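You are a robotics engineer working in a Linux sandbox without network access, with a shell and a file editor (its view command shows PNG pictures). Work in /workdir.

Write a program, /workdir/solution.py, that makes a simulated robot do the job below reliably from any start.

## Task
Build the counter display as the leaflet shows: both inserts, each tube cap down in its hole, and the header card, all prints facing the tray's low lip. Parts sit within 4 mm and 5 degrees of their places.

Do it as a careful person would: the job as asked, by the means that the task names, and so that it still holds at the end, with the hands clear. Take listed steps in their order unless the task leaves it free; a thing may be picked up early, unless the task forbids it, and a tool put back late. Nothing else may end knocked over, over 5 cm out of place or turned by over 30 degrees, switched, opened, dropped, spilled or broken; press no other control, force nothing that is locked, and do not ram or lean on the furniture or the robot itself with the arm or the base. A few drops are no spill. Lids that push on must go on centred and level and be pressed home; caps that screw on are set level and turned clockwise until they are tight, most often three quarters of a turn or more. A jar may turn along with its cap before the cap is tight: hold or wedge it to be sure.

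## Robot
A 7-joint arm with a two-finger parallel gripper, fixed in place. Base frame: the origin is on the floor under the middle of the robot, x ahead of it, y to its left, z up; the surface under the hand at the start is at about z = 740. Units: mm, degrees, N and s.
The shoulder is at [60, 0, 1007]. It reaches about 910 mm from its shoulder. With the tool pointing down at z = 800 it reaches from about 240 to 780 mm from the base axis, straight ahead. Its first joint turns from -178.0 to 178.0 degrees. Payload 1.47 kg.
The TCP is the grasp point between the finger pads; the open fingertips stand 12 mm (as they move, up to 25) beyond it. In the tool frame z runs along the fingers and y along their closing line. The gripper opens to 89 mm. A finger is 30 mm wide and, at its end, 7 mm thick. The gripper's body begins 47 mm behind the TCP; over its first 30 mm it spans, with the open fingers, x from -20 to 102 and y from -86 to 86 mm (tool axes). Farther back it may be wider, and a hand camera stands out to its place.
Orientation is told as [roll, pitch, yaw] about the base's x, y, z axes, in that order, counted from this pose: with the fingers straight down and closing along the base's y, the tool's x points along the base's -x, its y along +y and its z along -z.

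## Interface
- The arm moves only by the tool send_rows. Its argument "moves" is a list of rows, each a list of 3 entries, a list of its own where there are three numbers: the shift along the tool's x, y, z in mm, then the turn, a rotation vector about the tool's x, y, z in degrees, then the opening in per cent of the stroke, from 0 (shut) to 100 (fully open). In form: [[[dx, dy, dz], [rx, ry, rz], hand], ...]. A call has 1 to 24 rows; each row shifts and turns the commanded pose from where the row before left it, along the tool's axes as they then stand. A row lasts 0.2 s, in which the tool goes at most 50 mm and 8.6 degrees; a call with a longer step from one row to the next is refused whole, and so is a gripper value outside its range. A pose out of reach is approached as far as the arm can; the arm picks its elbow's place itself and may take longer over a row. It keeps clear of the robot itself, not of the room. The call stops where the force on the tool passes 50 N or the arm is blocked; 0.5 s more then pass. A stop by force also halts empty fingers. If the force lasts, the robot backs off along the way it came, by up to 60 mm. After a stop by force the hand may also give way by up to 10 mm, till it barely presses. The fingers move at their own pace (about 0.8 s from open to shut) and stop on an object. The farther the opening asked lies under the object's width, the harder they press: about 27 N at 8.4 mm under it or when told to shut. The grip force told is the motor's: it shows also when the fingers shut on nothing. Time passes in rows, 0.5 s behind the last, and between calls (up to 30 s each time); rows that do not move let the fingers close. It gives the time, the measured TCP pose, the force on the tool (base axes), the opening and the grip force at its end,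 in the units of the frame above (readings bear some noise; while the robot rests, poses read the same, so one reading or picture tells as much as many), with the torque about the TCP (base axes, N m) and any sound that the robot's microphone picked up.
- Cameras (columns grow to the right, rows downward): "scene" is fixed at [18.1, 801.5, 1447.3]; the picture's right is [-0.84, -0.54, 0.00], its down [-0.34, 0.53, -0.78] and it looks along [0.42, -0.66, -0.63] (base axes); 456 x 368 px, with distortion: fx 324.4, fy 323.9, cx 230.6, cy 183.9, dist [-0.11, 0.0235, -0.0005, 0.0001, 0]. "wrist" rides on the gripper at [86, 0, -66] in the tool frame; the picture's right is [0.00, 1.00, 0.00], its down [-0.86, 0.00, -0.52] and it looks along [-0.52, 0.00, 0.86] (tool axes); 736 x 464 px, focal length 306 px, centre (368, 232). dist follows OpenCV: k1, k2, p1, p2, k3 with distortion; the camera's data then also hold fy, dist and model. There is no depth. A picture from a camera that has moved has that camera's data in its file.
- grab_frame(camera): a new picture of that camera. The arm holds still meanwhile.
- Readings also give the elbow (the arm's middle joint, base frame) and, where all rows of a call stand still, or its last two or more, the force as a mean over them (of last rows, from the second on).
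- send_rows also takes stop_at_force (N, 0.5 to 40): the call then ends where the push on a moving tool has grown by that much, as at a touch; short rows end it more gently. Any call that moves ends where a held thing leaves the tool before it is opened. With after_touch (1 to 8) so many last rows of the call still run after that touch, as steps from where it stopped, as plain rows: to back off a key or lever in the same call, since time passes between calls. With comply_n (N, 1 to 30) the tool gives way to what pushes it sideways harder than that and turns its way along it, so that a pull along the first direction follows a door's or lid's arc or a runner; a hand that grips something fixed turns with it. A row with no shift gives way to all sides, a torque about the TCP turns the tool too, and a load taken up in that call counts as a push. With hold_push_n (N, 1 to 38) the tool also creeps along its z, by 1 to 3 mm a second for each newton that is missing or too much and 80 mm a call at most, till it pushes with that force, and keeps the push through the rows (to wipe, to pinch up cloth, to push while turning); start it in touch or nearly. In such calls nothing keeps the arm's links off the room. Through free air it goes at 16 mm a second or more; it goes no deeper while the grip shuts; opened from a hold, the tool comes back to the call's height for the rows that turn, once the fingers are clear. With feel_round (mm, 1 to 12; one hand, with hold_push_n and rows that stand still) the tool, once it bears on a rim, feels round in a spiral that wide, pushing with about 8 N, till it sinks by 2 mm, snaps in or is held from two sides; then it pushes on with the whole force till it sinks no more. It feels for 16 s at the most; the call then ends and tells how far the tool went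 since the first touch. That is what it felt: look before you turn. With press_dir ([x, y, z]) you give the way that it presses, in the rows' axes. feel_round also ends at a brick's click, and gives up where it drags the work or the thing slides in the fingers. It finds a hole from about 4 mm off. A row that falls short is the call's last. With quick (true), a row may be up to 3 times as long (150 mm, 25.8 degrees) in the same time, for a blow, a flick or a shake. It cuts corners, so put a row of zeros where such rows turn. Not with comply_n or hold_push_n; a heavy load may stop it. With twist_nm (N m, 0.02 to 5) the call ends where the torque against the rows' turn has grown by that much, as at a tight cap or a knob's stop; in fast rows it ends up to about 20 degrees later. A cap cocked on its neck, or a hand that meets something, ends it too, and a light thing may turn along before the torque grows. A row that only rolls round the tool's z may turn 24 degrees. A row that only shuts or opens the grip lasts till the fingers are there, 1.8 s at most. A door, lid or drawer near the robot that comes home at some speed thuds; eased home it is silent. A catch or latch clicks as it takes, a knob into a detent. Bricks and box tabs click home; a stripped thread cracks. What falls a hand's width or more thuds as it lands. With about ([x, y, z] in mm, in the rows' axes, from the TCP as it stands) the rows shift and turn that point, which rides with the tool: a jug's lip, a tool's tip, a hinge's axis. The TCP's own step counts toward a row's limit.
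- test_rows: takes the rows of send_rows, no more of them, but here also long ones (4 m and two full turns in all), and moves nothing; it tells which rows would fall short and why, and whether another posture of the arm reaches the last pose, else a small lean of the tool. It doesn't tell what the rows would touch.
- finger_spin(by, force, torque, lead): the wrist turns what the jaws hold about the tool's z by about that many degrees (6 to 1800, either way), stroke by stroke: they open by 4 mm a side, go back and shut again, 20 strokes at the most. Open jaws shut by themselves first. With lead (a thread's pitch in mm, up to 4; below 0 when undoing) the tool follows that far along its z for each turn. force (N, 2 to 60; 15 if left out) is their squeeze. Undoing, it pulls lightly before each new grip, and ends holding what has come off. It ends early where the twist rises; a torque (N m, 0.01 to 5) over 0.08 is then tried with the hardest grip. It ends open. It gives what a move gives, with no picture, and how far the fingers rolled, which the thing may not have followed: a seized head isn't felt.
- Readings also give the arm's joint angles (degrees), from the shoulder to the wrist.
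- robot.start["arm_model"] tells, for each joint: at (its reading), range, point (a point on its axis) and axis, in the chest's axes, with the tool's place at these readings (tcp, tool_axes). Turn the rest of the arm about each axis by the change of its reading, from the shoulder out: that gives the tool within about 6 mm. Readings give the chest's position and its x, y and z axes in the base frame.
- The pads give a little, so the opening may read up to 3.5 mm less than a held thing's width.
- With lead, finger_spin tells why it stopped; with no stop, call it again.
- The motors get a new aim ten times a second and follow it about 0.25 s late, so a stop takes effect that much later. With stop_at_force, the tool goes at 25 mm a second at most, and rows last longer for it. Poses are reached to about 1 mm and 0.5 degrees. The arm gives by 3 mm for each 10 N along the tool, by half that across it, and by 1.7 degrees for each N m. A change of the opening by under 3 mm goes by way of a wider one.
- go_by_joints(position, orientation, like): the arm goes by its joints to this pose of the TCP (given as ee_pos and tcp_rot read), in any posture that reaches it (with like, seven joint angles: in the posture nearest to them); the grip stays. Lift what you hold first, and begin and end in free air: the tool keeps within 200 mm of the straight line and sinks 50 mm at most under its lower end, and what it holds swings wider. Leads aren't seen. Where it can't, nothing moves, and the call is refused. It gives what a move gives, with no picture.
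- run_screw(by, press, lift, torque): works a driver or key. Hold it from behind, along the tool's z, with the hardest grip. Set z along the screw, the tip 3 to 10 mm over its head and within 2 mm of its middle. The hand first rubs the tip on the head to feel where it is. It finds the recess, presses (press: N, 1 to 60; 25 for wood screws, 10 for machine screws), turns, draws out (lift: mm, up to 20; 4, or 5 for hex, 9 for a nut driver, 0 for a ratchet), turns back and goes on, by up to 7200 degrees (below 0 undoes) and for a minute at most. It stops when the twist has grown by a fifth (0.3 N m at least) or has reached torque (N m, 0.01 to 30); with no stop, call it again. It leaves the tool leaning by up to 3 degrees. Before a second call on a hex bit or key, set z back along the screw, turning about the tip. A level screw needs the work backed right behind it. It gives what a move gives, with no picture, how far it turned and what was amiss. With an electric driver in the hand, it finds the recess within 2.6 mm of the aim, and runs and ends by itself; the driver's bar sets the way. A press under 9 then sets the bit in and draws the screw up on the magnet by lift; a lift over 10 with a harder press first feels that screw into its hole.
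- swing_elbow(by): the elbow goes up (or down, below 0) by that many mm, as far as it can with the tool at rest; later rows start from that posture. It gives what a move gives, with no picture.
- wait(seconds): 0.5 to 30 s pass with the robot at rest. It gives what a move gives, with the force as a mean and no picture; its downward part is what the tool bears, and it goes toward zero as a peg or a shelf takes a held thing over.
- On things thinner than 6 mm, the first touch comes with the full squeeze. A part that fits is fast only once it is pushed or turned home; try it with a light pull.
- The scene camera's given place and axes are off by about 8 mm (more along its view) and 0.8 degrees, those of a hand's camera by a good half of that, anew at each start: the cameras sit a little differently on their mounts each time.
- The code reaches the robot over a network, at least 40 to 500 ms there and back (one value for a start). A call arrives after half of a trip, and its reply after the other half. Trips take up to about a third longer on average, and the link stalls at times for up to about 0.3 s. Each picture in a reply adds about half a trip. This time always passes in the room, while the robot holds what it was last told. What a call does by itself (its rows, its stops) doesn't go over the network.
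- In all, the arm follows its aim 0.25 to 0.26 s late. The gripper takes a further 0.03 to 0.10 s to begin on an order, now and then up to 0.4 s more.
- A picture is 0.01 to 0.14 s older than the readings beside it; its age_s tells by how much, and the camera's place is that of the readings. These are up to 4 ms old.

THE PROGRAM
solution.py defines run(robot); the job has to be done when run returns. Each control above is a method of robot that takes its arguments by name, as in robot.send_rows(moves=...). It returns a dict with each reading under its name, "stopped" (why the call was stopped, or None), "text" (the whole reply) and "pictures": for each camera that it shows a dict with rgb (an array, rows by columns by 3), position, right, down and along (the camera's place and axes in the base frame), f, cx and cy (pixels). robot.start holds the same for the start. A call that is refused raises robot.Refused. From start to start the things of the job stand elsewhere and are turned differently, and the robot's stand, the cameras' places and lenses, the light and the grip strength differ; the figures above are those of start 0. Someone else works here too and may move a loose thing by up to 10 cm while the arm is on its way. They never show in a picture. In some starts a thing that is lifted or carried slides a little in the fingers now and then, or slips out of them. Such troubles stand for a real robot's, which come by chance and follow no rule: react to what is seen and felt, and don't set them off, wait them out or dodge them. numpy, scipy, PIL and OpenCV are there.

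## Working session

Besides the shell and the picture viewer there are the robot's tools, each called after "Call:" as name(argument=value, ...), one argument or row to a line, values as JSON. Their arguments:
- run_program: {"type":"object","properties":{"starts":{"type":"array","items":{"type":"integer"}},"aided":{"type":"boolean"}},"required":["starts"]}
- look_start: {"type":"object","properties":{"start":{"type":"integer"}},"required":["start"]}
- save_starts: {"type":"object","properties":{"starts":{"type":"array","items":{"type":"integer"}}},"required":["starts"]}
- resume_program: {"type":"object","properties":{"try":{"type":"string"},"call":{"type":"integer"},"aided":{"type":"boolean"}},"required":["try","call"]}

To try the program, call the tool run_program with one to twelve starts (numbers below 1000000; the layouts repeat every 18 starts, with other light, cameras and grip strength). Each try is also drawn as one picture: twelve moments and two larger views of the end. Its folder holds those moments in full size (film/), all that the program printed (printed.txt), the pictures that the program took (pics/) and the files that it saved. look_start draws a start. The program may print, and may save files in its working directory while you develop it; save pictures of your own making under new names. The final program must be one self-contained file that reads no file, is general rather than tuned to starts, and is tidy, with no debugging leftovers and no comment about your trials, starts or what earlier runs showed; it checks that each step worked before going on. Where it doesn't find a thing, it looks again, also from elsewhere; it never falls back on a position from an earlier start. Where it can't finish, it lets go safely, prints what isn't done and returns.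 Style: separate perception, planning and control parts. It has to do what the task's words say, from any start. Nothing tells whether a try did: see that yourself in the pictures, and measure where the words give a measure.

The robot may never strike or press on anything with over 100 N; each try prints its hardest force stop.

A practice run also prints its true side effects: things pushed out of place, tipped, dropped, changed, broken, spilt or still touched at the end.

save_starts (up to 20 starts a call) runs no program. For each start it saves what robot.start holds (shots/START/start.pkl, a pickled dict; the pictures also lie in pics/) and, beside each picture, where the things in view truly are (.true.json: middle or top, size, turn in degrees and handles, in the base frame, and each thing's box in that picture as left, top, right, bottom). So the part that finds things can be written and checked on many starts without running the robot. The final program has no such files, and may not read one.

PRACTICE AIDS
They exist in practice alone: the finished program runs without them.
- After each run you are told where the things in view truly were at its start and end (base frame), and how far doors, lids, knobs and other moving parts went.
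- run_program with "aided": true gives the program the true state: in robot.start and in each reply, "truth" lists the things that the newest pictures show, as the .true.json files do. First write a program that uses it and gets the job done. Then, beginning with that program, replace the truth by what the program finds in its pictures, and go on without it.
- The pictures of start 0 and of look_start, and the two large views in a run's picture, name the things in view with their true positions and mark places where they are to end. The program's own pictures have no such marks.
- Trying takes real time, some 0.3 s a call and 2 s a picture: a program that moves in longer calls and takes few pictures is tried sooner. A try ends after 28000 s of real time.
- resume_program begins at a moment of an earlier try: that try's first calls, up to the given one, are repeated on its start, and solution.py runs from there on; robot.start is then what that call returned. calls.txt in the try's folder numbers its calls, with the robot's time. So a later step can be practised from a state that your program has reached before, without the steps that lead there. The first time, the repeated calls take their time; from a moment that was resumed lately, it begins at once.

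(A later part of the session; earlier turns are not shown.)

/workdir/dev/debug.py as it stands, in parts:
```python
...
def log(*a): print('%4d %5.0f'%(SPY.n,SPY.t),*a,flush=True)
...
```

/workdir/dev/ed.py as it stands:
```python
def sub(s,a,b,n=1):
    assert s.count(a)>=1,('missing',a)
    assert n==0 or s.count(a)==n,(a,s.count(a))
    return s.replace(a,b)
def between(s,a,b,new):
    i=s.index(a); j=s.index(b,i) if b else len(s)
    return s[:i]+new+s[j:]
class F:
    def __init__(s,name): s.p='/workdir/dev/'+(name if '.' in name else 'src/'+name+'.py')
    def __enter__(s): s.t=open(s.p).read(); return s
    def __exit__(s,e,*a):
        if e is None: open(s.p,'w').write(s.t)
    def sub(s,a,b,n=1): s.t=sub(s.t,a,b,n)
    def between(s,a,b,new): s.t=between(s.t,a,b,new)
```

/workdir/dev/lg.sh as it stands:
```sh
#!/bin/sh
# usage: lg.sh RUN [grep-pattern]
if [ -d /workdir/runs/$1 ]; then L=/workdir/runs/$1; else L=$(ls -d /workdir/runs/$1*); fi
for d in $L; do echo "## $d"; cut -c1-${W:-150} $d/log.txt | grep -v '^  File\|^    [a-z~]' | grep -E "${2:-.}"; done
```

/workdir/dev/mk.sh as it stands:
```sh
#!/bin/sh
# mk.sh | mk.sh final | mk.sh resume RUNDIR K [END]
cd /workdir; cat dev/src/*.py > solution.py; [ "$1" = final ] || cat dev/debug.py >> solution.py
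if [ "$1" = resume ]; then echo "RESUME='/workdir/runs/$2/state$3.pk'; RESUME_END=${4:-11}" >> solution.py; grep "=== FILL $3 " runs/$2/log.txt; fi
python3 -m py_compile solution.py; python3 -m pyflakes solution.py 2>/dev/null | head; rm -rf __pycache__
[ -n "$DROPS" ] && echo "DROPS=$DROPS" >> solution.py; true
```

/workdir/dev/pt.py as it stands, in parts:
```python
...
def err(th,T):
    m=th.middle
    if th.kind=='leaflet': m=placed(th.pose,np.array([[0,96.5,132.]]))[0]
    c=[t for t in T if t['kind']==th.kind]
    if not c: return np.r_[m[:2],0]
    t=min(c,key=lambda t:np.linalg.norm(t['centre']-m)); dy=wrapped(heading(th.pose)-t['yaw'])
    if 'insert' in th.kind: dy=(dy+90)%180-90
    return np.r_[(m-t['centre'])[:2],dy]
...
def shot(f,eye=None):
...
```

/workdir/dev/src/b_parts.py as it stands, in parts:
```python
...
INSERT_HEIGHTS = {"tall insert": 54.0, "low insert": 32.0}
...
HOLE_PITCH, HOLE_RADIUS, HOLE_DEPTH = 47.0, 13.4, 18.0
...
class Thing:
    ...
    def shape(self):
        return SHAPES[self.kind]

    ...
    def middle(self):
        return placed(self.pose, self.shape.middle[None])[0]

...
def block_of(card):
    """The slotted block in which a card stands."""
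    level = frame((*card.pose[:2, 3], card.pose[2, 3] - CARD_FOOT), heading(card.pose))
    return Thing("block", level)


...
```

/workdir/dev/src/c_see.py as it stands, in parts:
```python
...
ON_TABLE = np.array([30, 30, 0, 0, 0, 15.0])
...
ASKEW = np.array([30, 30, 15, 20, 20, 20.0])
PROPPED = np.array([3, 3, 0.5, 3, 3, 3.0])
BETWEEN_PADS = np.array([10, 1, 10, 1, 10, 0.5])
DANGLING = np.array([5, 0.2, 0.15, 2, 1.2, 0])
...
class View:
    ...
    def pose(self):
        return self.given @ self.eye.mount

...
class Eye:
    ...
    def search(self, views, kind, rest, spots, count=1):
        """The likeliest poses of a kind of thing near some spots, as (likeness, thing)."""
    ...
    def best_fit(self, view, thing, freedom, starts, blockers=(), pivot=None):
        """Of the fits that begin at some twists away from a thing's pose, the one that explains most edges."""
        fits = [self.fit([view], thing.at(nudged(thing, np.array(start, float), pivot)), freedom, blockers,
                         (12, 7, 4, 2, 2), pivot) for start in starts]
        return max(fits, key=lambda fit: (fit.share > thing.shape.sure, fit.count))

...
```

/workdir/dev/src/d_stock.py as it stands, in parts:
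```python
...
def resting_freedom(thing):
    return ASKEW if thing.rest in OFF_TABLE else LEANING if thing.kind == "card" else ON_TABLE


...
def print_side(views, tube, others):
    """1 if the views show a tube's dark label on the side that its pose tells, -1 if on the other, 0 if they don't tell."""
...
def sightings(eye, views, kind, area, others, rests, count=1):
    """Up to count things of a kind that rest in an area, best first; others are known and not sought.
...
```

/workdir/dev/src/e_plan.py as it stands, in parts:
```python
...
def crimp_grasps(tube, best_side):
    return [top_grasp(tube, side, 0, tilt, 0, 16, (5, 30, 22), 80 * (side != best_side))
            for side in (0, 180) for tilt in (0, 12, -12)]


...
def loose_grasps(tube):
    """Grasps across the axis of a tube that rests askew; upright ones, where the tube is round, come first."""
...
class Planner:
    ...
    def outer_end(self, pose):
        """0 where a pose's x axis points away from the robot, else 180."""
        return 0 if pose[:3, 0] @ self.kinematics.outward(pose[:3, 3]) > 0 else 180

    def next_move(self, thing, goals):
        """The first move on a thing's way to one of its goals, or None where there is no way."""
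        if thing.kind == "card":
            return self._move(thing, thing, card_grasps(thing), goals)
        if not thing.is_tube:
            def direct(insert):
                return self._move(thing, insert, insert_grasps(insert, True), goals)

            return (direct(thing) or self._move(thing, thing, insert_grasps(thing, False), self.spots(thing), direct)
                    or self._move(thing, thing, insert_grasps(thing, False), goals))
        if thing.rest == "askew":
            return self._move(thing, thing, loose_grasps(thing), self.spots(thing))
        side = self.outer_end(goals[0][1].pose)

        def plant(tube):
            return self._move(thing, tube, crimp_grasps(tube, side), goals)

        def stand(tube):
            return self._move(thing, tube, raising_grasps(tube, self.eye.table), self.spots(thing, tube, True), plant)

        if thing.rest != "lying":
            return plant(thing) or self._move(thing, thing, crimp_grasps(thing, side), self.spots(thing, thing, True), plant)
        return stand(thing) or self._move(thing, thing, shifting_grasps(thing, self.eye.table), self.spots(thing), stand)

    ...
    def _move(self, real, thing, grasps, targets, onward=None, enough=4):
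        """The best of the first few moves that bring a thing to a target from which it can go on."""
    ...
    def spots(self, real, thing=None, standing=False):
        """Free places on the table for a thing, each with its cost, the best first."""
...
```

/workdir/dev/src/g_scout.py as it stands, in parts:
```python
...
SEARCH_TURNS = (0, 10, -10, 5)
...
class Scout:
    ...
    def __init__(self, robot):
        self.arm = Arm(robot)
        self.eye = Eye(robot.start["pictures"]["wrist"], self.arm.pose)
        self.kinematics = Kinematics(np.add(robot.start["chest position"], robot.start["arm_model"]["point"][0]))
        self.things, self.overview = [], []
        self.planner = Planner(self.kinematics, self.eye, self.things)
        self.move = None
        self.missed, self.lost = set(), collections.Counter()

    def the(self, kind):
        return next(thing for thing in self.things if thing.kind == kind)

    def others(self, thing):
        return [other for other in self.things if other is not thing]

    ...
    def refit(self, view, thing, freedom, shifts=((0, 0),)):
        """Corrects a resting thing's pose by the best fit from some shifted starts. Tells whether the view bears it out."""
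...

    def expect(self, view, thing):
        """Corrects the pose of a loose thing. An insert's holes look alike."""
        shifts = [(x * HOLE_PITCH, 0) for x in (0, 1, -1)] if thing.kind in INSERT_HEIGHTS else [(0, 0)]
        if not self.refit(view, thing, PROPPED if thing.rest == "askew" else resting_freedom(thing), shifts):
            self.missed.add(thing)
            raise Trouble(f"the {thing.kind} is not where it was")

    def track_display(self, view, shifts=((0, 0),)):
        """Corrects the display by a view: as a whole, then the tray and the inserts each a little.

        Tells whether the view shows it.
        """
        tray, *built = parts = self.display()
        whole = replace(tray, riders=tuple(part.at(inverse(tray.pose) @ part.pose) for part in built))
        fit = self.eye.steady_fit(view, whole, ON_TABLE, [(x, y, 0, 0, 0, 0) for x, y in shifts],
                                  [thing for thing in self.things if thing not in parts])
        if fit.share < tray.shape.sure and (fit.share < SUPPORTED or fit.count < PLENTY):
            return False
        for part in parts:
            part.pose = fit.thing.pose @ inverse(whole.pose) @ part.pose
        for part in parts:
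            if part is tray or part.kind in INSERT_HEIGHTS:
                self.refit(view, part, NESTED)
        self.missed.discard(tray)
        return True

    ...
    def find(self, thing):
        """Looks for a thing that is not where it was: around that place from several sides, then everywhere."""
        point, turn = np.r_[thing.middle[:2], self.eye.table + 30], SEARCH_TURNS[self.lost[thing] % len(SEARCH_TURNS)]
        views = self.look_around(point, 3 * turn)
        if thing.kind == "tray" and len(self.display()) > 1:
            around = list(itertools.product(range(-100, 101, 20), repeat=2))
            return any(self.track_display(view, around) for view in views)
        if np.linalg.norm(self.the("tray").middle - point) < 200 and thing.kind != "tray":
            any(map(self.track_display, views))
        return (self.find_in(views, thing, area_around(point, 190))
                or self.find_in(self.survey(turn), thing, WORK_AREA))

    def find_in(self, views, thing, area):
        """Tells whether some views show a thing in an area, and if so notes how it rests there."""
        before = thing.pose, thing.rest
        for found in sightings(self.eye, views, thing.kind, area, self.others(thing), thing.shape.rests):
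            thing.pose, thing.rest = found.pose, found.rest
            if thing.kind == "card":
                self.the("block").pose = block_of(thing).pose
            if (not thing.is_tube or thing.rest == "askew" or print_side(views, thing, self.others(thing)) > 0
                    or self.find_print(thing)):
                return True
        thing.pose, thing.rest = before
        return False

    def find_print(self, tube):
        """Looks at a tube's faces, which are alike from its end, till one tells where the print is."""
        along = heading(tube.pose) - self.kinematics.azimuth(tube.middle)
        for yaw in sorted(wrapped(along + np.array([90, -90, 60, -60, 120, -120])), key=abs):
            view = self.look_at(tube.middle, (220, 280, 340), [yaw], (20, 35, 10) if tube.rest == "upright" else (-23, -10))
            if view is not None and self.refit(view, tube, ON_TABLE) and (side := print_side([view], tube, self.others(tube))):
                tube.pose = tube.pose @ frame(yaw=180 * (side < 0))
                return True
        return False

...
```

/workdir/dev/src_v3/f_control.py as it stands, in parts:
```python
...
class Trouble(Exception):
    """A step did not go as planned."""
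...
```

```bash
cd /workdir; python3 - <<'EOF'
import glob,re,numpy as np,collections
S=collections.defaultdict(list)
for f in sorted(glob.glob('/workdir/runs/02[3-7]*/log.txt')):
    cur=None
    for l in open(f):
        m=re.match(r'\s*\d+\s+\d+ take (\S+ \S+|card) (\w+) .*-> (\w+)',l)
        if m: cur=m.groups()
        m=re.search(r'(refit|hold) p\d+ (?:[a-z ]+ )?(True|False) ([\d.]+) .*err \[(.*?)\]',l)
        if m and cur:
            e=np.array(m[4].split(),float); k=cur[0].split()[-1]
            if m[1]=='refit' and cur[0].split()[0] not in l: continue
            S[(m[1],k,cur[1] if m[1]=='refit' else cur[1]+'>'+cur[2])].append((float(m[3]),np.abs(e[:2]).max(),abs(e[3])))
for k,v in sorted(S.items()):
    v=np.array(v); o=v[np.argsort(v[:,0])]; print(k,len(v),'low',[(a,b) for a,b,c in o[:4].tolist()],'med %.2f'%np.median(v[:,0]),'err95 %.1f %.1f'%tuple(np.percentile(v[:,1:],95,axis=0)))
EOF
```

```text
('hold', 'card', 'upright>built') 7 low [(0.85, 0.3), (0.87, 0.5), (0.88, 0.6), (0.95, 0.6)] med 0.95 err95 0.7 0.5
('hold', 'insert', 'askew>upright') 2 low [(0.73, 1.0), (0.79, 1.1)] med 0.76 err95 1.1 0.2
('hold', 'insert', 'upright>built') 55 low [(0.65, 0.5), (0.66, 0.4), (0.71, 0.3), (0.71, 0.4)] med 0.79 err95 0.6 0.5
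('hold', 'insert', 'upright>upright') 10 low [(0.52, 0.6), (0.58, 0.5), (0.66, 0.6), (0.69, 0.3)] med 0.76 err95 0.7 0.6
('hold', 'tube', 'lying>lying') 25 low [(0.52, 8.4), (0.56, 0.8), (0.63, 0.2), (0.68, 1.2)] med 0.87 err95 1.2 0.5
('hold', 'tube', 'lying>upright') 87 low [(0.66, 0.7), (0.67, 0.7), (0.67, 0.4), (0.69, 0.0)] med 0.92 err95 1.0 0.6
('hold', 'tube', 'upright>built') 118 low [(0.7, 0.4), (0.73, 0.3), (0.77, 0.7), (0.77, 0.4)] med 0.83 err95 2.4 0.5
('refit', 'card', 'upright') 14 low [(0.42, 3.3), (0.42, 1.5), (0.56, 0.1), (0.57, 0.5)] med 0.73 err95 2.1 0.4
('refit', 'insert', 'askew') 1 low [(0.88, 0.2)] med 0.88 err95 0.2 0.0
('refit', 'insert', 'upright') 41 low [(0.25, 1.6), (0.25, 1.6), (0.8, 0.5), (0.8, 0.4)] med 0.88 err95 0.7 0.5
('refit', 'tube', 'askew') 4 low [(0.64, 0.4), (0.65, 0.4), (0.8, 0.6), (0.86, 0.3)] med 0.73 err95 0.6 1.1
('refit', 'tube', 'lying') 143 low [(0.4, 3.1), (0.4, 3.2), (0.41, 3.2), (0.41, 3.0)] med 0.89 err95 3.0 2.7
('refit', 'tube', 'upright') 190 low [(0.06, 7.1), (0.06, 53.8), (0.07, 6.6), (0.1, 5.3)] med 0.71 err95 192.1 164.6
```

```bash
cd /workdir; cat > /tmp/e.py <<'EOF'
exec(open('/workdir/dev/ed.py').read())
with F('g_scout') as f:
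    f.between('    def find_in(self','    def find_print(','''    def find_in(self, views, thing, area):
        """Tells whether some views show a thing in an area, and if so notes how it rests there.

        A tube whose print can't be seen counts as askew: it has to be laid out in the open first.
        """
        for found in sightings(self.eye, views, thing.kind, area, self.others(thing), thing.shape.rests):
            thing.pose, thing.rest = found.pose, found.rest
            if thing.kind == "card":
                self.the("block").pose = block_of(thing).pose
            elif thing.is_tube and thing.rest != "askew" and print_side(views, thing, self.others(thing)) <= 0:
                thing.rest = thing.rest if self.find_print(thing) else "askew"
            return True
        return False

''')
    f.sub('''        point, turn = np.r_[thing.middle[:2], self.eye.table + 30], SEARCH_TURNS[self.lost[thing] % len(SEARCH_TURNS)]
''','''        point, turn = np.r_[thing.middle[:2], self.eye.table + 30], next(self.turns[thing])
''')
    f.sub("self.missed, self.lost = set(), collections.Counter()\n","self.missed, self.lost = set(), collections.Counter()\n        self.turns = collections.defaultdict(lambda: itertools.cycle(SEARCH_TURNS))\n")
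with F('e_plan') as f:
    f.sub('''        if thing.rest == "askew":
            return self._move(thing, thing, loose_grasps(thing), self.spots(thing))
''','''        if thing.rest == "askew":
            grasps = crimp_grasps(thing, self.outer_end(thing.pose)) if thing.pose[2, 2] > 0.85 else loose_grasps(thing)
            return self._move(thing, thing, grasps, self.spots(thing))
''')
EOF
python3 /tmp/e.py; dev/mk.sh; cat > /tmp/v.py <<'EOF'
exec(open('/workdir/dev/pt.py').read())
import re
R=[]
for f in sorted(glob.glob('/workdir/runs/02[45]*/log.txt')):
    L=open(f).read()
    for kind,k,sh,e in re.findall(r'take (\w+ tube) upright.*\n.*refit p(\d+) \w+ tube \w+ ([\d.]+) .*err \[(.*?)\]',L):
        v=shot(f[:-7]+'p%s.pkl'%k); th=min([t for t in v.things if t.kind==kind and t.rest=='upright'],key=lambda t:np.linalg.norm(t.middle-v.d['tool'][:3,3]))
        fit=v.eye.best_fit(v,th,ON_TABLE,[np.zeros(6)],[o for o in v.things if o is not th]); e0=np.array(e.split(),float); e1=err(fit.thing,v.truth); eb=err(th,v.truth)
        R.append((float(sh),np.hypot(*e0[:2]),abs(e0[3]),fit.share,np.hypot(*e1[:2]),abs(e1[2]),np.hypot(*eb[:2]),abs(eb[2])))
R=np.array(R); print(len(R),'old share,err,yaw | new | before fit'); print(np.percentile(R,[0,50,90,100],axis=0))
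EOF
python3 /tmp/v.py
```

```text
56 old share,err,yaw | new | before fit
[[0.6  0.   0.1  0.61 0.04 0.12 0.21 0.03]
 [0.76 0.88 2.75 0.77 0.86 2.92 1.12 0.23]
 [0.83 1.63 4.8  0.84 1.61 4.99 1.65 0.43]
 [0.88 2.35 5.8  0.86 2.61 5.48 7.61 2.66]]
```

```bash
cd /workdir; DROPS="{5:[(25,-20,70)],6:[(0,0,0),(0,25,90)],7:[(-47,0,0),(0,30,90)],8:[(0,0,-10)],9:[(0,0,0),(47,56,110)]}" dev/mk.sh resume 023_start38 5 10
```

```text
 319   543 === FILL 5 cream tube [-70.5   0.   36. ]
```

Call:
resume_program(
  try="023_start38",
  call=319,
  aided=true,
)

```text
start 38: the program ran to its end; ended at 2195 s after 845 calls; force stops 0; side effects: none; picture: runs/028_start38/film.png
truly, at the start (base frame, mm): display tray middle [635.0, 79.0, 759.0], turned 100.0 degrees; tall display insert middle [730.0, 348.0, 767.0], turned 101.0 degrees; low display insert middle [606.0, 310.0, 756.0], turned -74.0 degrees; header card middle [594.0, -248.0, 848.0], turned -99.0 degrees; body cream travel tube middle [543.0, 479.0, 748.0], turned -89.0 degrees; body cream travel tube middle [434.0, -193.0, 748.0], turned -97.0 degrees; foot balm travel tube middle [437.0, 269.0, 748.0], turned -92.0 degrees; foot balm travel tube middle [440.0, -359.0, 748.0], turned -120.0 degrees; foot balm travel tube middle [441.0, -76.0, 748.0], turned -103.0 degrees; hand cream travel tube middle [464.0, 330.0, 748.0], turned -91.0 degrees; hand cream travel tube middle [482.0, -265.0, 748.0], turned -97.0 degrees; hand cream travel tube middle [458.0, 149.0, 748.0], turned -60.0 degrees
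truly, at the end (base frame, mm): display tray middle [635.0, 78.0, 759.0], turned 100.0 degrees; tall display insert middle [610.0, 74.0, 771.0], turned 100.0 degrees; low display insert middle [667.0, 84.0, 760.0], turned -80.0 degrees; header card middle [594.0, -248.0, 848.0], turned -99.0 degrees; body cream travel tube middle [622.0, 5.0, 830.0], turned 100.0 degrees; body cream travel tube middle [613.0, 51.0, 830.0], turned 100.0 degrees; foot balm travel tube middle [607.0, 96.0, 830.0], turned 100.0 degrees; foot balm travel tube middle [440.0, -359.0, 748.0], turned -120.0 degrees; foot balm travel tube middle [599.0, 144.0, 830.0], turned 100.0 degrees; hand cream travel tube middle [464.0, 330.0, 748.0], turned -91.0 degrees; hand cream travel tube middle [482.0, -265.0, 748.0], turned -97.0 degrees; hand cream travel tube middle [656.0, 153.0, 808.0], turned 100.0 degrees; display leaflet middle [916.0, 178.0, 873.0], turned -96.0 degrees
['Stopped could not place the green tube: the green tube is not where it was'] troubles 27 finds 23 misfits 0
calls 845 pics 172 sim 2195 real 660 cpu 72  END card [316.3, 161.0, 2.0] rest [110.7, 0.0, 0.0]
```

```bash
cd /workdir; W=140 dev/lg.sh 028 'DROP|fell|TROUBLE|found|take.*(askew|upright .*->)|confirm|enter False|DRAG|MISSED|Stopped|Error' | sed 's/np.float64//g' | grep -v "TROUBLE dropped" | head -70
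```

```text
## /workdir/runs/028_start38
  36   601 take cream tube upright [607.7 275.2 790.4] -> built [622.5   4.4 830.4] top cost 0/0/11
  48   627 === DROP 5 (25, -20, 70)
  56   637   fell [([-46.0, 6.0, 108.0], 0, 0)]
  78   684   found True upright [637.6  32.7 848.4] err [-0.4  0.7  0.4 -0.3] tilt 0
  78   684 take cream tube upright [637.6  32.7 848.4] -> built [621.7   4.9 830.4] top cost 0/0/2
  83   692   TROUBLE the cream tube has shifted
  84   694 take cream tube upright [636.5  19.8 848.4] -> built [621.7   4.9 830.4] top cost 0/0/2
  88   698   TROUBLE the cream tube has shifted
  89   700 take cream tube upright [637.8  34.5 848.4] -> built [621.7   4.9 830.4] top cost 0/0/2
  93   705   TROUBLE the cream tube has shifted
  94   707 take cream tube upright [636.7  23.4 848.4] -> built [621.7   4.9 830.4] top cost 0/0/2
 118   738   confirm True err [-0.  -0.4  0.4 -0.4] tilt 0
 137   776 take green tube upright [457.7 150.2 790.4] -> built [655.  152.6 808.4] top cost 0/0/17
 150   804 === DROP 6 (0, 0, 0)
 157   812   fell [([69.0, -33.0, 68.0], 0, 0)]
 180   860   found True upright [656.7 153.1 809.1] err [ 0.7  0.1  1.1 -0.2] tilt 0
 180   860 take green tube upright [656.7 153.1 809.1] -> built [655.  153.5 808.4] top cost 0/0/0
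 185   869   TROUBLE the green tube is not where it was
 209   919   found True upright [655.9 152.5 808.8] err [-0.1 -0.5  0.8 -0.4] tilt 0
 209   919 take green tube upright [655.9 152.5 808.8] -> built [655.  153.1 808.4] top cost 0/0/0
 213   926   TROUBLE the green tube is not where it was
 249   997   found True upright [655.  153.1 808.5] err [-1.   0.1  0.5  2.2] tilt 0
 249   997 take green tube upright [655.  153.1 808.5] -> built [654.7 153.2 808.4] top cost 0/0/1
 253  1004   TROUBLE the green tube is not where it was
 276  1053   found True upright [656.9 153.2 809.5] err [ 0.9  0.2  1.5 -0.3] tilt 0
 276  1053 take green tube upright [656.9 153.2 809.5] -> built [655.1 153.2 808.4] top cost 0/0/0
 280  1061   TROUBLE the green tube is not where it was
 311  1121   found True upright [657.  153.4 809.2] err [ 1.   0.4  1.2 -1.3] tilt 0
 311  1121 take green tube upright [657.  153.4 809.2] -> built [654.9 153.1 808.4] top cost 0/0/0
 315  1129   TROUBLE the green tube is not where it was
 339  1177   found True upright [656.4 153.3 808.8] err [0.4 0.3 0.8 2.4] tilt 0
 339  1177 take green tube upright [656.4 153.3 808.8] -> built [654.8 153.5 808.4] top cost 0/0/0
 343  1185   TROUBLE the green tube is not where it was
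 366  1234   found True upright [653.2 152.8 808.7] err [-2.8 -0.2  0.7 -0.9] tilt 0
 366  1234 take green tube upright [653.2 152.8 808.7] -> built [654.7 153.3 808.4] top cost 0/0/1
 370  1241   TROUBLE the green tube is not where it was
 406  1313   found True upright [655.1 154.  809. ] err [-0.9  1.   1.   1.9] tilt 0
 406  1313 take green tube upright [655.1 154.  809. ] -> built [654.9 153.1 808.4] top cost 0/0/0
 410  1319   TROUBLE the green tube is not where it was
 433  1366   found True upright [656.8 153.9 809. ] err [ 0.8  0.9  1.  -2.3] tilt 0
 433  1366 take green tube upright [656.8 153.9 809. ] -> built [655.3 153.1 808.4] top cost 0/0/0
 437  1374   TROUBLE the green tube is not where it was
 461  1422   found True upright [656.8 153.  809.4] err [ 0.8 -0.   1.4  0.9] tilt 0
 461  1422 take green tube upright [656.8 153.  809.4] -> built [655.1 153.5 808.4] top cost 0/0/0
 465  1430   TROUBLE the green tube is not where it was
 501  1500   found True upright [654.3 153.3 808.6] err [-1.7  0.3  0.6  2.4] tilt 0
 501  1500 take green tube upright [654.3 153.3 808.6] -> built [654.9 153.1 808.4] top cost 0/0/1
 505  1507   TROUBLE the green tube is not where it was
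 528  1556   found True upright [656.3 153.9 809. ] err [ 0.3  0.9  1.  -1.9] tilt 0
 528  1556 take green tube upright [656.3 153.9 809. ] -> built [654.6 153.4 808.4] top cost 0/0/0
 532  1563   TROUBLE the green tube is not where it was
 555  1611   found True upright [656.3 154.  808.8] err [ 0.3  1.   0.8 -1.2] tilt 0
 555  1611 take green tube upright [656.3 154.  808.8] -> built [655.  153.  808.4] top cost 0/0/0
 559  1618   TROUBLE the green tube is not where it was
 583  1668   found True upright [656.9 152.7 809.4] err [ 0.9 -0.3  1.4  1. ] tilt 0
 583  1668 take green tube upright [656.9 152.7 809.4] -> built [654.9 153.3 808.4] top cost 0/0/0
 587  1675   TROUBLE the green tube is not where it was
 623  1746   found True upright [654.5 153.1 808.4] err [-1.5  0.1  0.4  2.6] tilt 0
 623  1746 take green tube upright [654.5 153.1 808.4] -> built [655.  153.1 808.4] top cost 0/0/1
 627  1752   TROUBLE the green tube is not where it was
 663  1824   found True upright [655.3 154.3 809. ] err [-0.7  1.3  1.   1.6] tilt 0
 663  1824 take green tube upright [655.3 154.3 809. ] -> built [654.6 153.6 808.4] top cost 0/0/0
 667  1830   TROUBLE the green tube is not where it was
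 690  1878   found True upright [657.2 153.6 809.4] err [ 1.2  0.6  1.4 -2.3] tilt 0
 690  1878 take green tube upright [657.2 153.6 809.4] -> built [655.  153.4 808.4] top cost 0/0/0
 694  1885   TROUBLE the green tube is not where it was
 718  1934   found True upright [657.  152.9 809.7] err [ 1.  -0.1  1.7  0.2] tilt 0
 718  1934 take green tube upright [657.  152.9 809.7] -> built [655.1 153.3 808.4] top cost 0/0/0
 722  1941   TROUBLE the green tube is not where it was
```

```bash
cd /workdir; cat > /tmp/e.py <<'EOF'
exec(open('/workdir/dev/ed.py').read())
with F('g_scout') as f:
    f.between('    def expect(self, view, thing):','    def track_display(','''    def expect(self, view, thing):
        """Corrects the pose of a loose thing. An insert's holes look alike.

        One view is not enough for a thing that is off the table; that has been measured from several sides.
        """
        if thing.rest == "askew" or (thing.is_tube and thing.rest == "upright" and thing.pose[2, 3] > self.eye.table + 8):
            return
        shifts = [(x * HOLE_PITCH, 0) for x in (0, 1, -1)] if thing.kind in INSERT_HEIGHTS else [(0, 0)]
        if not self.refit(view, thing, resting_freedom(thing), shifts):
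            self.missed.add(thing)
            raise Trouble(f"the {thing.kind} is not where it was")

''')
with F('c_see') as f:
    f.sub("PROPPED = np.array([3, 3, 0.5, 3, 3, 3.0])\n","")
EOF
python3 /tmp/e.py; DROPS="{5:[(25,-20,70)],6:[(0,0,0),(0,25,90)],7:[(-47,0,0),(0,30,90)],8:[(0,0,-10)],9:[(0,0,0),(47,56,110)]}" dev/mk.sh resume 023_start38 5 10
```

```text
 319   543 === FILL 5 cream tube [-70.5   0.   36. ]
```

Call:
resume_program(
  try="023_start38",
  call=319,
  aided=true,
)

```text
start 38: the program ran to its end; ended at 2005 s after 794 calls; force stops 0; side effects: none; picture: runs/029_start38/film.png
truly, at the start (base frame, mm): display tray middle [635.0, 79.0, 759.0], turned 100.0 degrees; tall display insert middle [730.0, 348.0, 767.0], turned 101.0 degrees; low display insert middle [606.0, 310.0, 756.0], turned -74.0 degrees; header card middle [594.0, -248.0, 848.0], turned -99.0 degrees; body cream travel tube middle [543.0, 479.0, 748.0], turned -89.0 degrees; body cream travel tube middle [434.0, -193.0, 748.0], turned -97.0 degrees; foot balm travel tube middle [437.0, 269.0, 748.0], turned -92.0 degrees; foot balm travel tube middle [440.0, -359.0, 748.0], turned -120.0 degrees; foot balm travel tube middle [441.0, -76.0, 748.0], turned -103.0 degrees; hand cream travel tube middle [464.0, 330.0, 748.0], turned -91.0 degrees; hand cream travel tube middle [482.0, -265.0, 748.0], turned -97.0 degrees; hand cream travel tube middle [458.0, 149.0, 748.0], turned -60.0 degrees
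truly, at the end (base frame, mm): display tray middle [634.0, 78.0, 759.0], turned 100.0 degrees; tall display insert middle [610.0, 74.0, 771.0], turned 99.0 degrees; low display insert middle [665.0, 83.0, 760.0], turned -80.0 degrees; header card middle [594.0, -248.0, 848.0], turned -99.0 degrees; body cream travel tube middle [621.0, 5.0, 830.0], turned 99.0 degrees; body cream travel tube middle [612.0, 51.0, 830.0], turned 100.0 degrees; foot balm travel tube middle [606.0, 96.0, 830.0], turned 100.0 degrees; foot balm travel tube middle [667.0, 69.0, 840.0], turned 97.0 degrees; foot balm travel tube middle [598.0, 143.0, 830.0], turned 100.0 degrees; hand cream travel tube middle [662.0, 106.0, 808.0], turned 100.0 degrees; hand cream travel tube middle [675.0, 62.0, 809.0], turned 97.0 degrees; hand cream travel tube middle [653.0, 152.0, 808.0], turned 99.0 degrees; display leaflet middle [918.0, 178.0, 873.0], turned -96.0 degrees
['Stopped there is no pink tube that can be found and taken'] troubles 8 finds 9 misfits 0
calls 794 pics 109 sim 2005 real 691 cpu 75  END card [316.3, 161.0, 2.0] rest [64.4, 3.0, 27.0]
```

```bash
cd /workdir; W=140 dev/lg.sh 029 'DROP|fell|TROUBLE|found|take.*askew|confirm|enter False|DRAG|MISSED|Stopped|Error' | sed 's/np.float64//g' | grep -v "TROUBLE dropped" | head -50
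```

```text
## /workdir/runs/029_start38
  48   625 === DROP 5 (25, -20, 70)
  56   635   fell [([-58.0, -109.0, 8.0], 145, 98)]
  74   669   found True lying [753.9  40.1 748.4] err [-0.1  0.1  0.4 -0.5] tilt 98
 137   785   confirm True err [-0.1 -0.7  0.4  0.3] tilt 0
 170   853 === DROP 6 (0, 0, 0)
 177   860   fell [([69.0, -32.0, 68.0], -2, 0)]
 200   907   found True upright [655.9 151.9 808.9] err [ 0.9 -0.1  0.9 -0.6] tilt 0
 212   927 === DROP 6 (0, 25, 90)
 220   937   fell [([67.0, -118.0, 8.0], -17, 98)]
 237   969   found True lying [740.8 164.3 748.4] err [0.8 0.3 0.4 0.3] tilt 98
 303  1089   confirm True err [0.1 0.6 0.4 0.2] tilt 0
 334  1152 === DROP 7 (-47, 0, 0)
 341  1160   fell [([-25.0, -32.0, 68.0], 2, 0)]
 387  1258   found True askew [667.4  59.5 809.1] err [  -2.6    0.5    1.1 -177.6] tilt 0
 387  1258 take green tube askew [667.4  59.5 809.1] -> askew [482.7   0.2 794.6] top cost 0/0/40
 424  1331   found True upright [483.5  -0.3 790.4] err [-0.5 -0.3  0.4  8.2] tilt 0
 436  1354 === DROP 7 (0, 30, 90)
 444  1364   fell [([23.0, -116.0, 8.0], -2, 98)]
 461  1395   found True lying [744.9 120.7 748.4] err [-0.1 -0.3  0.4 -0. ] tilt 98
 523  1505   confirm True err [-0.6 -0.4  0.4  0.1] tilt 0
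 574  1607 === DROP 8 (0, 0, -10)
 582  1616   fell [([-24.0, -31.0, 68.0], 0, 0)]
 605  1663   found True upright [668.9  59.9 808.7] err [-0.1 -0.1  0.7 -0.3] tilt 0
 640  1711   confirm True err [ 0.1  0.1  0.4 -0.2] tilt 0
 673  1779 === DROP 9 (0, 0, 0)
 680  1787   fell [([-70.0, -30.0, 68.0], -1, 0)]
 703  1835   found True upright [675.8  12.7 809.2] err [-0.2 -1.3  1.2  0.6] tilt 0
 715  1854 === DROP 9 (47, 56, 110)
 723  1865   fell [([-15.0, -31.0, 100.0], -3, 27)]
 793  1997   found True askew [664.9  70.7 827.2] err [  -2.1    1.7  -12.8 -131.8] tilt 27
Stopped there is no pink tube that can be found and taken
```

```bash
cd /workdir; dev/mk.sh; rm -rf dev/src_v3; cp -r dev/src dev/src_v3; tail -1 solution.py
```

```text
    print('calls',SPY.n,'pics',SPY.k,'sim %.0f real %.0f cpu %.0f'%(SPY.t,time.time()-t0,time.process_time()),err,endcheck())
```

Call:
run_program(
  starts=[45,46,47,48,49,50],
  aided=true,
)

```text
start 45: the program ran to its end; ended at 1246 s after 785 calls; force stops 0; side effects: none; picture: runs/030_start45/film.png
truly, at the start (base frame, mm): display tray middle [516.0, 209.0, 759.0], turned 21.0 degrees; tall display insert middle [664.0, 458.0, 767.0], turned -99.0 degrees; low display insert middle [563.0, 567.0, 756.0], turned -83.0 degrees; header card middle [617.0, -57.0, 848.0], turned -101.0 degrees; body cream travel tube middle [400.0, 599.0, 748.0], turned -97.0 degrees; body cream travel tube middle [424.0, -33.0, 748.0], turned -78.0 degrees; foot balm travel tube middle [400.0, 425.0, 748.0], turned -91.0 degrees; foot balm travel tube middle [461.0, -209.0, 748.0], turned -100.0 degrees; foot balm travel tube middle [447.0, 65.0, 748.0], turned -85.0 degrees; hand cream travel tube middle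 [448.0, 523.0, 748.0], turned -98.0 degrees; hand cream travel tube middle [472.0, -130.0, 748.0], turned -89.0 degrees; hand cream travel tube middle [430.0, 348.0, 748.0], turned -92.0 degrees
truly, at the end (base frame, mm): display tray middle [517.0, 210.0, 759.0], turned 21.0 degrees; tall display insert middle [507.0, 234.0, 771.0], turned 21.0 degrees; low display insert middle [528.0, 181.0, 760.0], turned 21.0 degrees; header card middle [497.0, 265.0, 844.0], turned 21.0 degrees; body cream travel tube middle [485.0, 226.0, 830.0], turned 21.0 degrees; body cream travel tube middle [442.0, 210.0, 830.0], turned 21.0 degrees; foot balm travel tube middle [573.0, 260.0, 830.0], turned 21.0 degrees; foot balm travel tube middle [462.0, 156.0, 808.0], turned 21.0 degrees; foot balm travel tube middle [529.0, 243.0, 830.0], turned 21.0 degrees; hand cream travel tube middle [593.0, 206.0, 808.0], turned 21.0 degrees; hand cream travel tube middle [550.0, 189.0, 808.0], turned 20.0 degrees; hand cream travel tube middle [506.0, 172.0, 808.0], turned 21.0 degrees; display leaflet middle [854.0, 358.0, 873.0], turned -89.0 degrees
[] troubles 5 finds 4 misfits 0
calls 785 pics 101 sim 1246 real 715 cpu 99  END card [1.1, 0.0, 0.0] rest [1.6, 1.0, 0.0]

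start 46: the program ran to its end; ended at 1101 s after 639 calls; force stops 0; side effects: none; picture: runs/030_start46/film.png
truly, at the start (base frame, mm): display tray middle [614.0, 148.0, 759.0], turned 176.0 degrees; tall display insert middle [745.0, 378.0, 767.0], turned 93.0 degrees; low display insert middle [635.0, 501.0, 756.0], turned -92.0 degrees; header card middle [730.0, -160.0, 848.0], turned -103.0 degrees; body cream travel tube middle [491.0, 563.0, 748.0], turned -91.0 degrees; body cream travel tube middle [479.0, -91.0, 748.0], turned -100.0 degrees; foot balm travel tube middle [494.0, 372.0, 748.0], turned -96.0 degrees; foot balm travel tube middle [613.0, -287.0, 748.0], turned -59.0 degrees; foot balm travel tube middle [628.0, 1.0, 748.0], turned -89.0 degrees; hand cream travel tube middle [503.0, 478.0, 748.0], turned -103.0 degrees; hand cream travel tube middle [565.0, -201.0, 748.0], turned -91.0 degrees; hand cream travel tube middle [533.0, 304.0, 748.0], turned -97.0 degrees
truly, at the end (base frame, mm): display tray middle [616.0, 147.0, 759.0], turned 176.0 degrees; tall display insert middle [615.0, 121.0, 771.0], turned 176.0 degrees; low display insert middle [618.0, 178.0, 760.0], turned -4.0 degrees; header card middle [610.0, 86.0, 844.0], turned 176.0 degrees; body cream travel tube middle [684.0, 115.0, 830.0], turned 176.0 degrees; body cream travel tube middle [638.0, 120.0, 830.0], turned 176.0 degrees; foot balm travel tube middle [592.0, 122.0, 830.0], turned 176.0 degrees; foot balm travel tube middle [688.0, 172.0, 808.0], turned 176.0 degrees; foot balm travel tube middle [544.0, 126.0, 830.0], turned 176.0 degrees; hand cream travel tube middle [595.0, 179.0, 808.0], turned 176.0 degrees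; hand cream travel tube middle [641.0, 177.0, 808.0], turned 176.0 degrees; hand cream travel tube middle [547.0, 182.0, 808.0], turned 176.0 degrees; display leaflet middle [957.0, 205.0, 873.0], turned -80.0 degrees; slotted block middle [741.0, -162.0, 757.0], turned -103.0 degrees
[] troubles 0 finds 0 misfits 0
calls 639 pics 71 sim 1100 real 604 cpu 61  END card [3.1, 0.0, 2.0] rest [1.9, 0.0, 0.0]

start 47: the program ran to its end; ended at 1128 s after 711 calls; force stops 0; side effects: none; picture: runs/030_start47/film.png
truly, at the start (base frame, mm): display tray middle [699.0, 79.0, 759.0], turned 91.0 degrees; tall display insert middle [679.0, 330.0, 767.0], turned -84.0 degrees; low display insert middle [588.0, 328.0, 756.0], turned -94.0 degrees; header card middle [631.0, -195.0, 848.0], turned -97.0 degrees; body cream travel tube middle [562.0, 483.0, 748.0], turned -96.0 degrees; body cream travel tube middle [512.0, -186.0, 748.0], turned -87.0 degrees; foot balm travel tube middle [471.0, 281.0, 748.0], turned -81.0 degrees; foot balm travel tube middle [553.0, -349.0, 748.0], turned -64.0 degrees; foot balm travel tube middle [510.0, -112.0, 748.0], turned -78.0 degrees; hand cream travel tube middle [474.0, 385.0, 748.0], turned -111.0 degrees; hand cream travel tube middle [482.0, -260.0, 748.0], turned -105.0 degrees; hand cream travel tube middle [544.0, 108.0, 748.0], turned -83.0 degrees
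truly, at the end (base frame, mm): display tray middle [698.0, 79.0, 759.0], turned 91.0 degrees; tall display insert middle [672.0, 78.0, 771.0], turned -89.0 degrees; low display insert middle [729.0, 80.0, 760.0], turned -89.0 degrees; header card middle [640.0, 77.0, 844.0], turned 90.0 degrees; body cream travel tube middle [672.0, 56.0, 830.0], turned 91.0 degrees; body cream travel tube middle [673.0, 8.0, 830.0], turned 91.0 degrees; foot balm travel tube middle [672.0, 149.0, 830.0], turned 91.0 degrees; foot balm travel tube middle [730.0, 9.0, 808.0], turned 91.0 degrees; foot balm travel tube middle [672.0, 101.0, 830.0], turned 90.0 degrees; hand cream travel tube middle [728.0, 151.0, 808.0], turned 91.0 degrees; hand cream travel tube middle [729.0, 103.0, 808.0], turned 91.0 degrees; hand cream travel tube middle [730.0, 57.0, 808.0], turned 91.0 degrees; display leaflet middle [915.0, 251.0, 873.0], turned -85.0 degrees
[] troubles 2 finds 2 misfits 0
calls 711 pics 78 sim 1128 real 626 cpu 79  END card [1.2, 1.0, 0.0] rest [1.5, 1.0, 0.0]

start 48: the program ran to its end; ended at 969 s after 788 calls; force stops 0; side effects: none; picture: runs/030_start48/film.png
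truly, at the start (base frame, mm): display tray middle [603.0, 43.0, 759.0], turned -163.0 degrees; tall display insert middle [668.0, 349.0, 767.0], turned -90.0 degrees; low display insert middle [573.0, 337.0, 756.0], turned -86.0 degrees; header card middle [733.0, -268.0, 848.0], turned -77.0 degrees; body cream travel tube middle [429.0, 410.0, 748.0], turned -95.0 degrees; body cream travel tube middle [476.0, -183.0, 748.0], turned -73.0 degrees; foot balm travel tube middle [429.0, 291.0, 748.0], turned -88.0 degrees; foot balm travel tube middle [566.0, -398.0, 748.0], turned -102.0 degrees; foot balm travel tube middle [444.0, -82.0, 748.0], turned -89.0 degrees; hand cream travel tube middle [459.0, 350.0, 748.0], turned -92.0 degrees; hand cream travel tube middle [576.0, -313.0, 748.0], turned -112.0 degrees; hand cream travel tube middle [519.0, 183.0, 748.0], turned -91.0 degrees
truly, at the end (base frame, mm): display tray middle [602.0, 40.0, 759.0], turned -164.0 degrees; tall display insert middle [610.0, 15.0, 771.0], turned -164.0 degrees; low display insert middle [593.0, 71.0, 760.0], turned -164.0 degrees; header card middle [617.0, -17.0, 844.0], turned -164.0 degrees; body cream travel tube middle [679.0, 34.0, 830.0], turned -164.0 degrees; body cream travel tube middle [633.0, 21.0, 830.0], turned -164.0 degrees; foot balm travel tube middle [588.0, 9.0, 830.0], turned -164.0 degrees; foot balm travel tube middle [661.0, 89.0, 808.0], turned -164.0 degrees; foot balm travel tube middle [543.0, -3.0, 830.0], turned -165.0 degrees; hand cream travel tube middle [570.0, 64.0, 808.0], turned -164.0 degrees; hand cream travel tube middle [616.0, 77.0, 808.0], turned -164.0 degrees; hand cream travel tube middle [526.0, 51.0, 808.0], turned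 -164.0 degrees; display leaflet middle [849.0, 133.0, 873.0], turned -88.0 degrees; slotted block middle [736.0, -268.0, 757.0], turned -77.0 degrees
[] troubles 6 finds 0 misfits 19
calls 788 pics 88 sim 969 real 610 cpu 57  END card [1.3, 0.0, 0.0] rest [2.5, 1.0, 0.0]

start 49: the program ran to its end; ended at 1150 s after 729 calls; force stops 0; side effects: none; picture: runs/030_start49/film.png
truly, at the start (base frame, mm): display tray middle [624.0, 129.0, 759.0], turned 3.0 degrees; tall display insert middle [742.0, 459.0, 767.0], turned -89.0 degrees; low display insert middle [635.0, 450.0, 756.0], turned -94.0 degrees; header card middle [697.0, -146.0, 848.0], turned -129.0 degrees; body cream travel tube middle [514.0, 525.0, 748.0], turned -88.0 degrees; body cream travel tube middle [517.0, -86.0, 748.0], turned -102.0 degrees; foot balm travel tube middle [526.0, 372.0, 748.0], turned -91.0 degrees; foot balm travel tube middle [510.0, -282.0, 748.0], turned -66.0 degrees; foot balm travel tube middle [573.0, 17.0, 748.0], turned -83.0 degrees; hand cream travel tube middle [511.0, 450.0, 748.0], turned -83.0 degrees; hand cream travel tube middle [519.0, -180.0, 748.0], turned -96.0 degrees; hand cream travel tube middle [573.0, 242.0, 748.0], turned -80.0 degrees; slotted block middle [699.0, -147.0, 757.0], turned -129.0 degrees
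truly, at the end (base frame, mm): display tray middle [626.0, 131.0, 759.0], turned 3.0 degrees; tall display insert middle [624.0, 157.0, 771.0], turned -177.0 degrees; low display insert middle [626.0, 100.0, 760.0], turned -177.0 degrees; header card middle [623.0, 189.0, 844.0], turned 3.0 degrees; body cream travel tube middle [601.0, 156.0, 830.0], turned 3.0 degrees; body cream travel tube middle [554.0, 153.0, 830.0], turned 3.0 degrees; foot balm travel tube middle [695.0, 161.0, 830.0], turned 3.0 degrees; foot balm travel tube middle [556.0, 96.0, 808.0], turned 3.0 degrees; foot balm travel tube middle [648.0, 157.0, 830.0], turned 3.0 degrees; hand cream travel tube middle [697.0, 104.0, 808.0], turned 3.0 degrees; hand cream travel tube middle [650.0, 102.0, 808.0], turned 3.0 degrees; hand cream travel tube middle [603.0, 99.0, 808.0], turned 3.0 degrees; display leaflet middle [916.0, 317.0, 873.0], turned -90.0 degrees
[] troubles 0 finds 1 misfits 0
calls 729 pics 81 sim 1149 real 640 cpu 81  END card [0.6, 0.0, 0.0] rest [1.6, 0.0, 0.0]

start 50: the program ran to its end; ended at 850 s after 548 calls; force stops 0; side effects: none; picture: runs/030_start50/film.png
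truly, at the start (base frame, mm): display tray middle [599.0, 227.0, 759.0], turned 177.0 degrees; tall display insert middle [662.0, 442.0, 767.0], turned -102.0 degrees; low display insert middle [544.0, 454.0, 756.0], turned -94.0 degrees; header card middle [633.0, -45.0, 848.0], turned -91.0 degrees; body cream travel tube middle [491.0, 629.0, 748.0], turned -103.0 degrees; body cream travel tube middle [439.0, -46.0, 748.0], turned -91.0 degrees; foot balm travel tube middle [432.0, 424.0, 748.0], turned -93.0 degrees; foot balm travel tube middle [499.0, -254.0, 748.0], turned -111.0 degrees; foot balm travel tube middle [479.0, 83.0, 748.0], turned -50.0 degrees; hand cream travel tube middle [387.0, 504.0, 748.0], turned -106.0 degrees; hand cream travel tube middle [466.0, -148.0, 748.0], turned -120.0 degrees; hand cream travel tube middle [395.0, 225.0, 748.0], turned -97.0 degrees; slotted block middle [636.0, -45.0, 757.0], turned -91.0 degrees
truly, at the end (base frame, mm): display tray middle [600.0, 226.0, 759.0], turned 177.0 degrees; tall display insert middle [598.0, 201.0, 771.0], turned -3.0 degrees; low display insert middle [601.0, 257.0, 760.0], turned 177.0 degrees; header card middle [633.0, -45.0, 848.0], turned -91.0 degrees; body cream travel tube middle [669.0, 197.0, 830.0], turned 177.0 degrees; body cream travel tube middle [622.0, 200.0, 830.0], turned 177.0 degrees; foot balm travel tube middle [574.0, 202.0, 830.0], turned 177.0 degrees; foot balm travel tube middle [598.0, 59.0, 790.0], turned -110.0 degrees; foot balm travel tube middle [527.0, 203.0, 830.0], turned 177.0 degrees; hand cream travel tube middle [578.0, 258.0, 808.0], turned 177.0 degrees; hand cream travel tube middle [623.0, 256.0, 808.0], turned 177.0 degrees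; hand cream travel tube middle [531.0, 260.0, 808.0], turned 177.0 degrees; slotted block middle [636.0, -45.0, 757.0], turned -91.0 degrees
['Stopped: there is no pink tube that can be found and taken. Not done: pink tube, card.'] troubles 2 finds 1 misfits 0
calls 548 pics 66 sim 850 real 533 cpu 99  END card [215.5, 92.0, 2.0] rest [112.9, 0.0, 0.0]
```

```bash
cd /workdir && ls && ls dev dev/src runs | head -150 && wc -l dev/src/*.py && cat dev/mk.sh dev/lg.sh
```

```text
dev
pics
runs
shots
solution.py
start0
view
dev:
arm2.py
base.py
cal005.pkl
col.py
col2.py
crop.py
crops.py
debug.py
ed.py
fk0.py
geo.py
kin.py
leaf.py
leaf2.py
leaf3.py
lg.sh
meas.py
mk.sh
mont.py
pt.py
sheet.py
show.py
show2.py
slips.py
src
src_v0
src_v1
src_v2
src_v3
t.py
t1.py
t10.py
t11.py
t12.py
t13.py
t2.py
t3.py
t5.py
t6.py
t7.py
t8.py
t9.py

dev/src:
a_head.py
b_parts.py
c_see.py
d_stock.py
e_plan.py
f_control.py
g_scout.py
h_job.py

runs:
002_start1
003_start0
004_start0
005_start0
005_start16
005_start5
006_start0
007_start0
008_start0
009_start19
009_start20
009_start21
009_start22
009_start24
009_start25
009_start26
009_start27
009_start28
010_start18
010_start23
010_start29
010_start30
010_start31
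010_start32
010_start33
010_start34
010_start35
011_start0
012_start0
013_start0
014_start0
015_start0
016_start0
017_start0
018_start0
019_start0
020_start16
021_start1
021_start16
022_start16
023_start1
023_start38
023_start39
023_start40
024_start1
024_start40
025_start36
025_start41
025_start42
025_start43
025_start44
026_start38
027_start38
028_start38
029_start38
030_start45
030_start46
030_start47
030_start48
030_start49
030_start50
    95 dev/src/a_head.py
   248 dev/src/b_parts.py
   383 dev/src/c_see.py
   107 dev/src/d_stock.py
   580 dev/src/e_plan.py
   132 dev/src/f_control.py
   231 dev/src/g_scout.py
   371 dev/src/h_job.py
  2147 total
#!/bin/sh
# mk.sh | mk.sh final | mk.sh resume RUNDIR K [END]
cd /workdir; cat dev/src/*.py > solution.py; [ "$1" = final ] || cat dev/debug.py >> solution.py
if [ "$1" = resume ]; then echo "RESUME='/workdir/runs/$2/state$3.pk'; RESUME_END=${4:-11}" >> solution.py; grep "=== FILL $3 " runs/$2/log.txt; fi
python3 -m py_compile solution.py; python3 -m pyflakes solution.py 2>/dev/null | head; rm -rf __pycache__
[ -n "$DROPS" ] && echo "DROPS=$DROPS" >> solution.py; true
#!/bin/sh
# usage: lg.sh RUN [grep-pattern]
if [ -d /workdir/runs/$1 ]; then L=/workdir/runs/$1; else L=$(ls -d /workdir/runs/$1*); fi
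for d in $L; do echo "## $d"; cut -c1-${W:-150} $d/log.txt | grep -v '^  File\|^    [a-z~]' | grep -E "${2:-.}"; done
```

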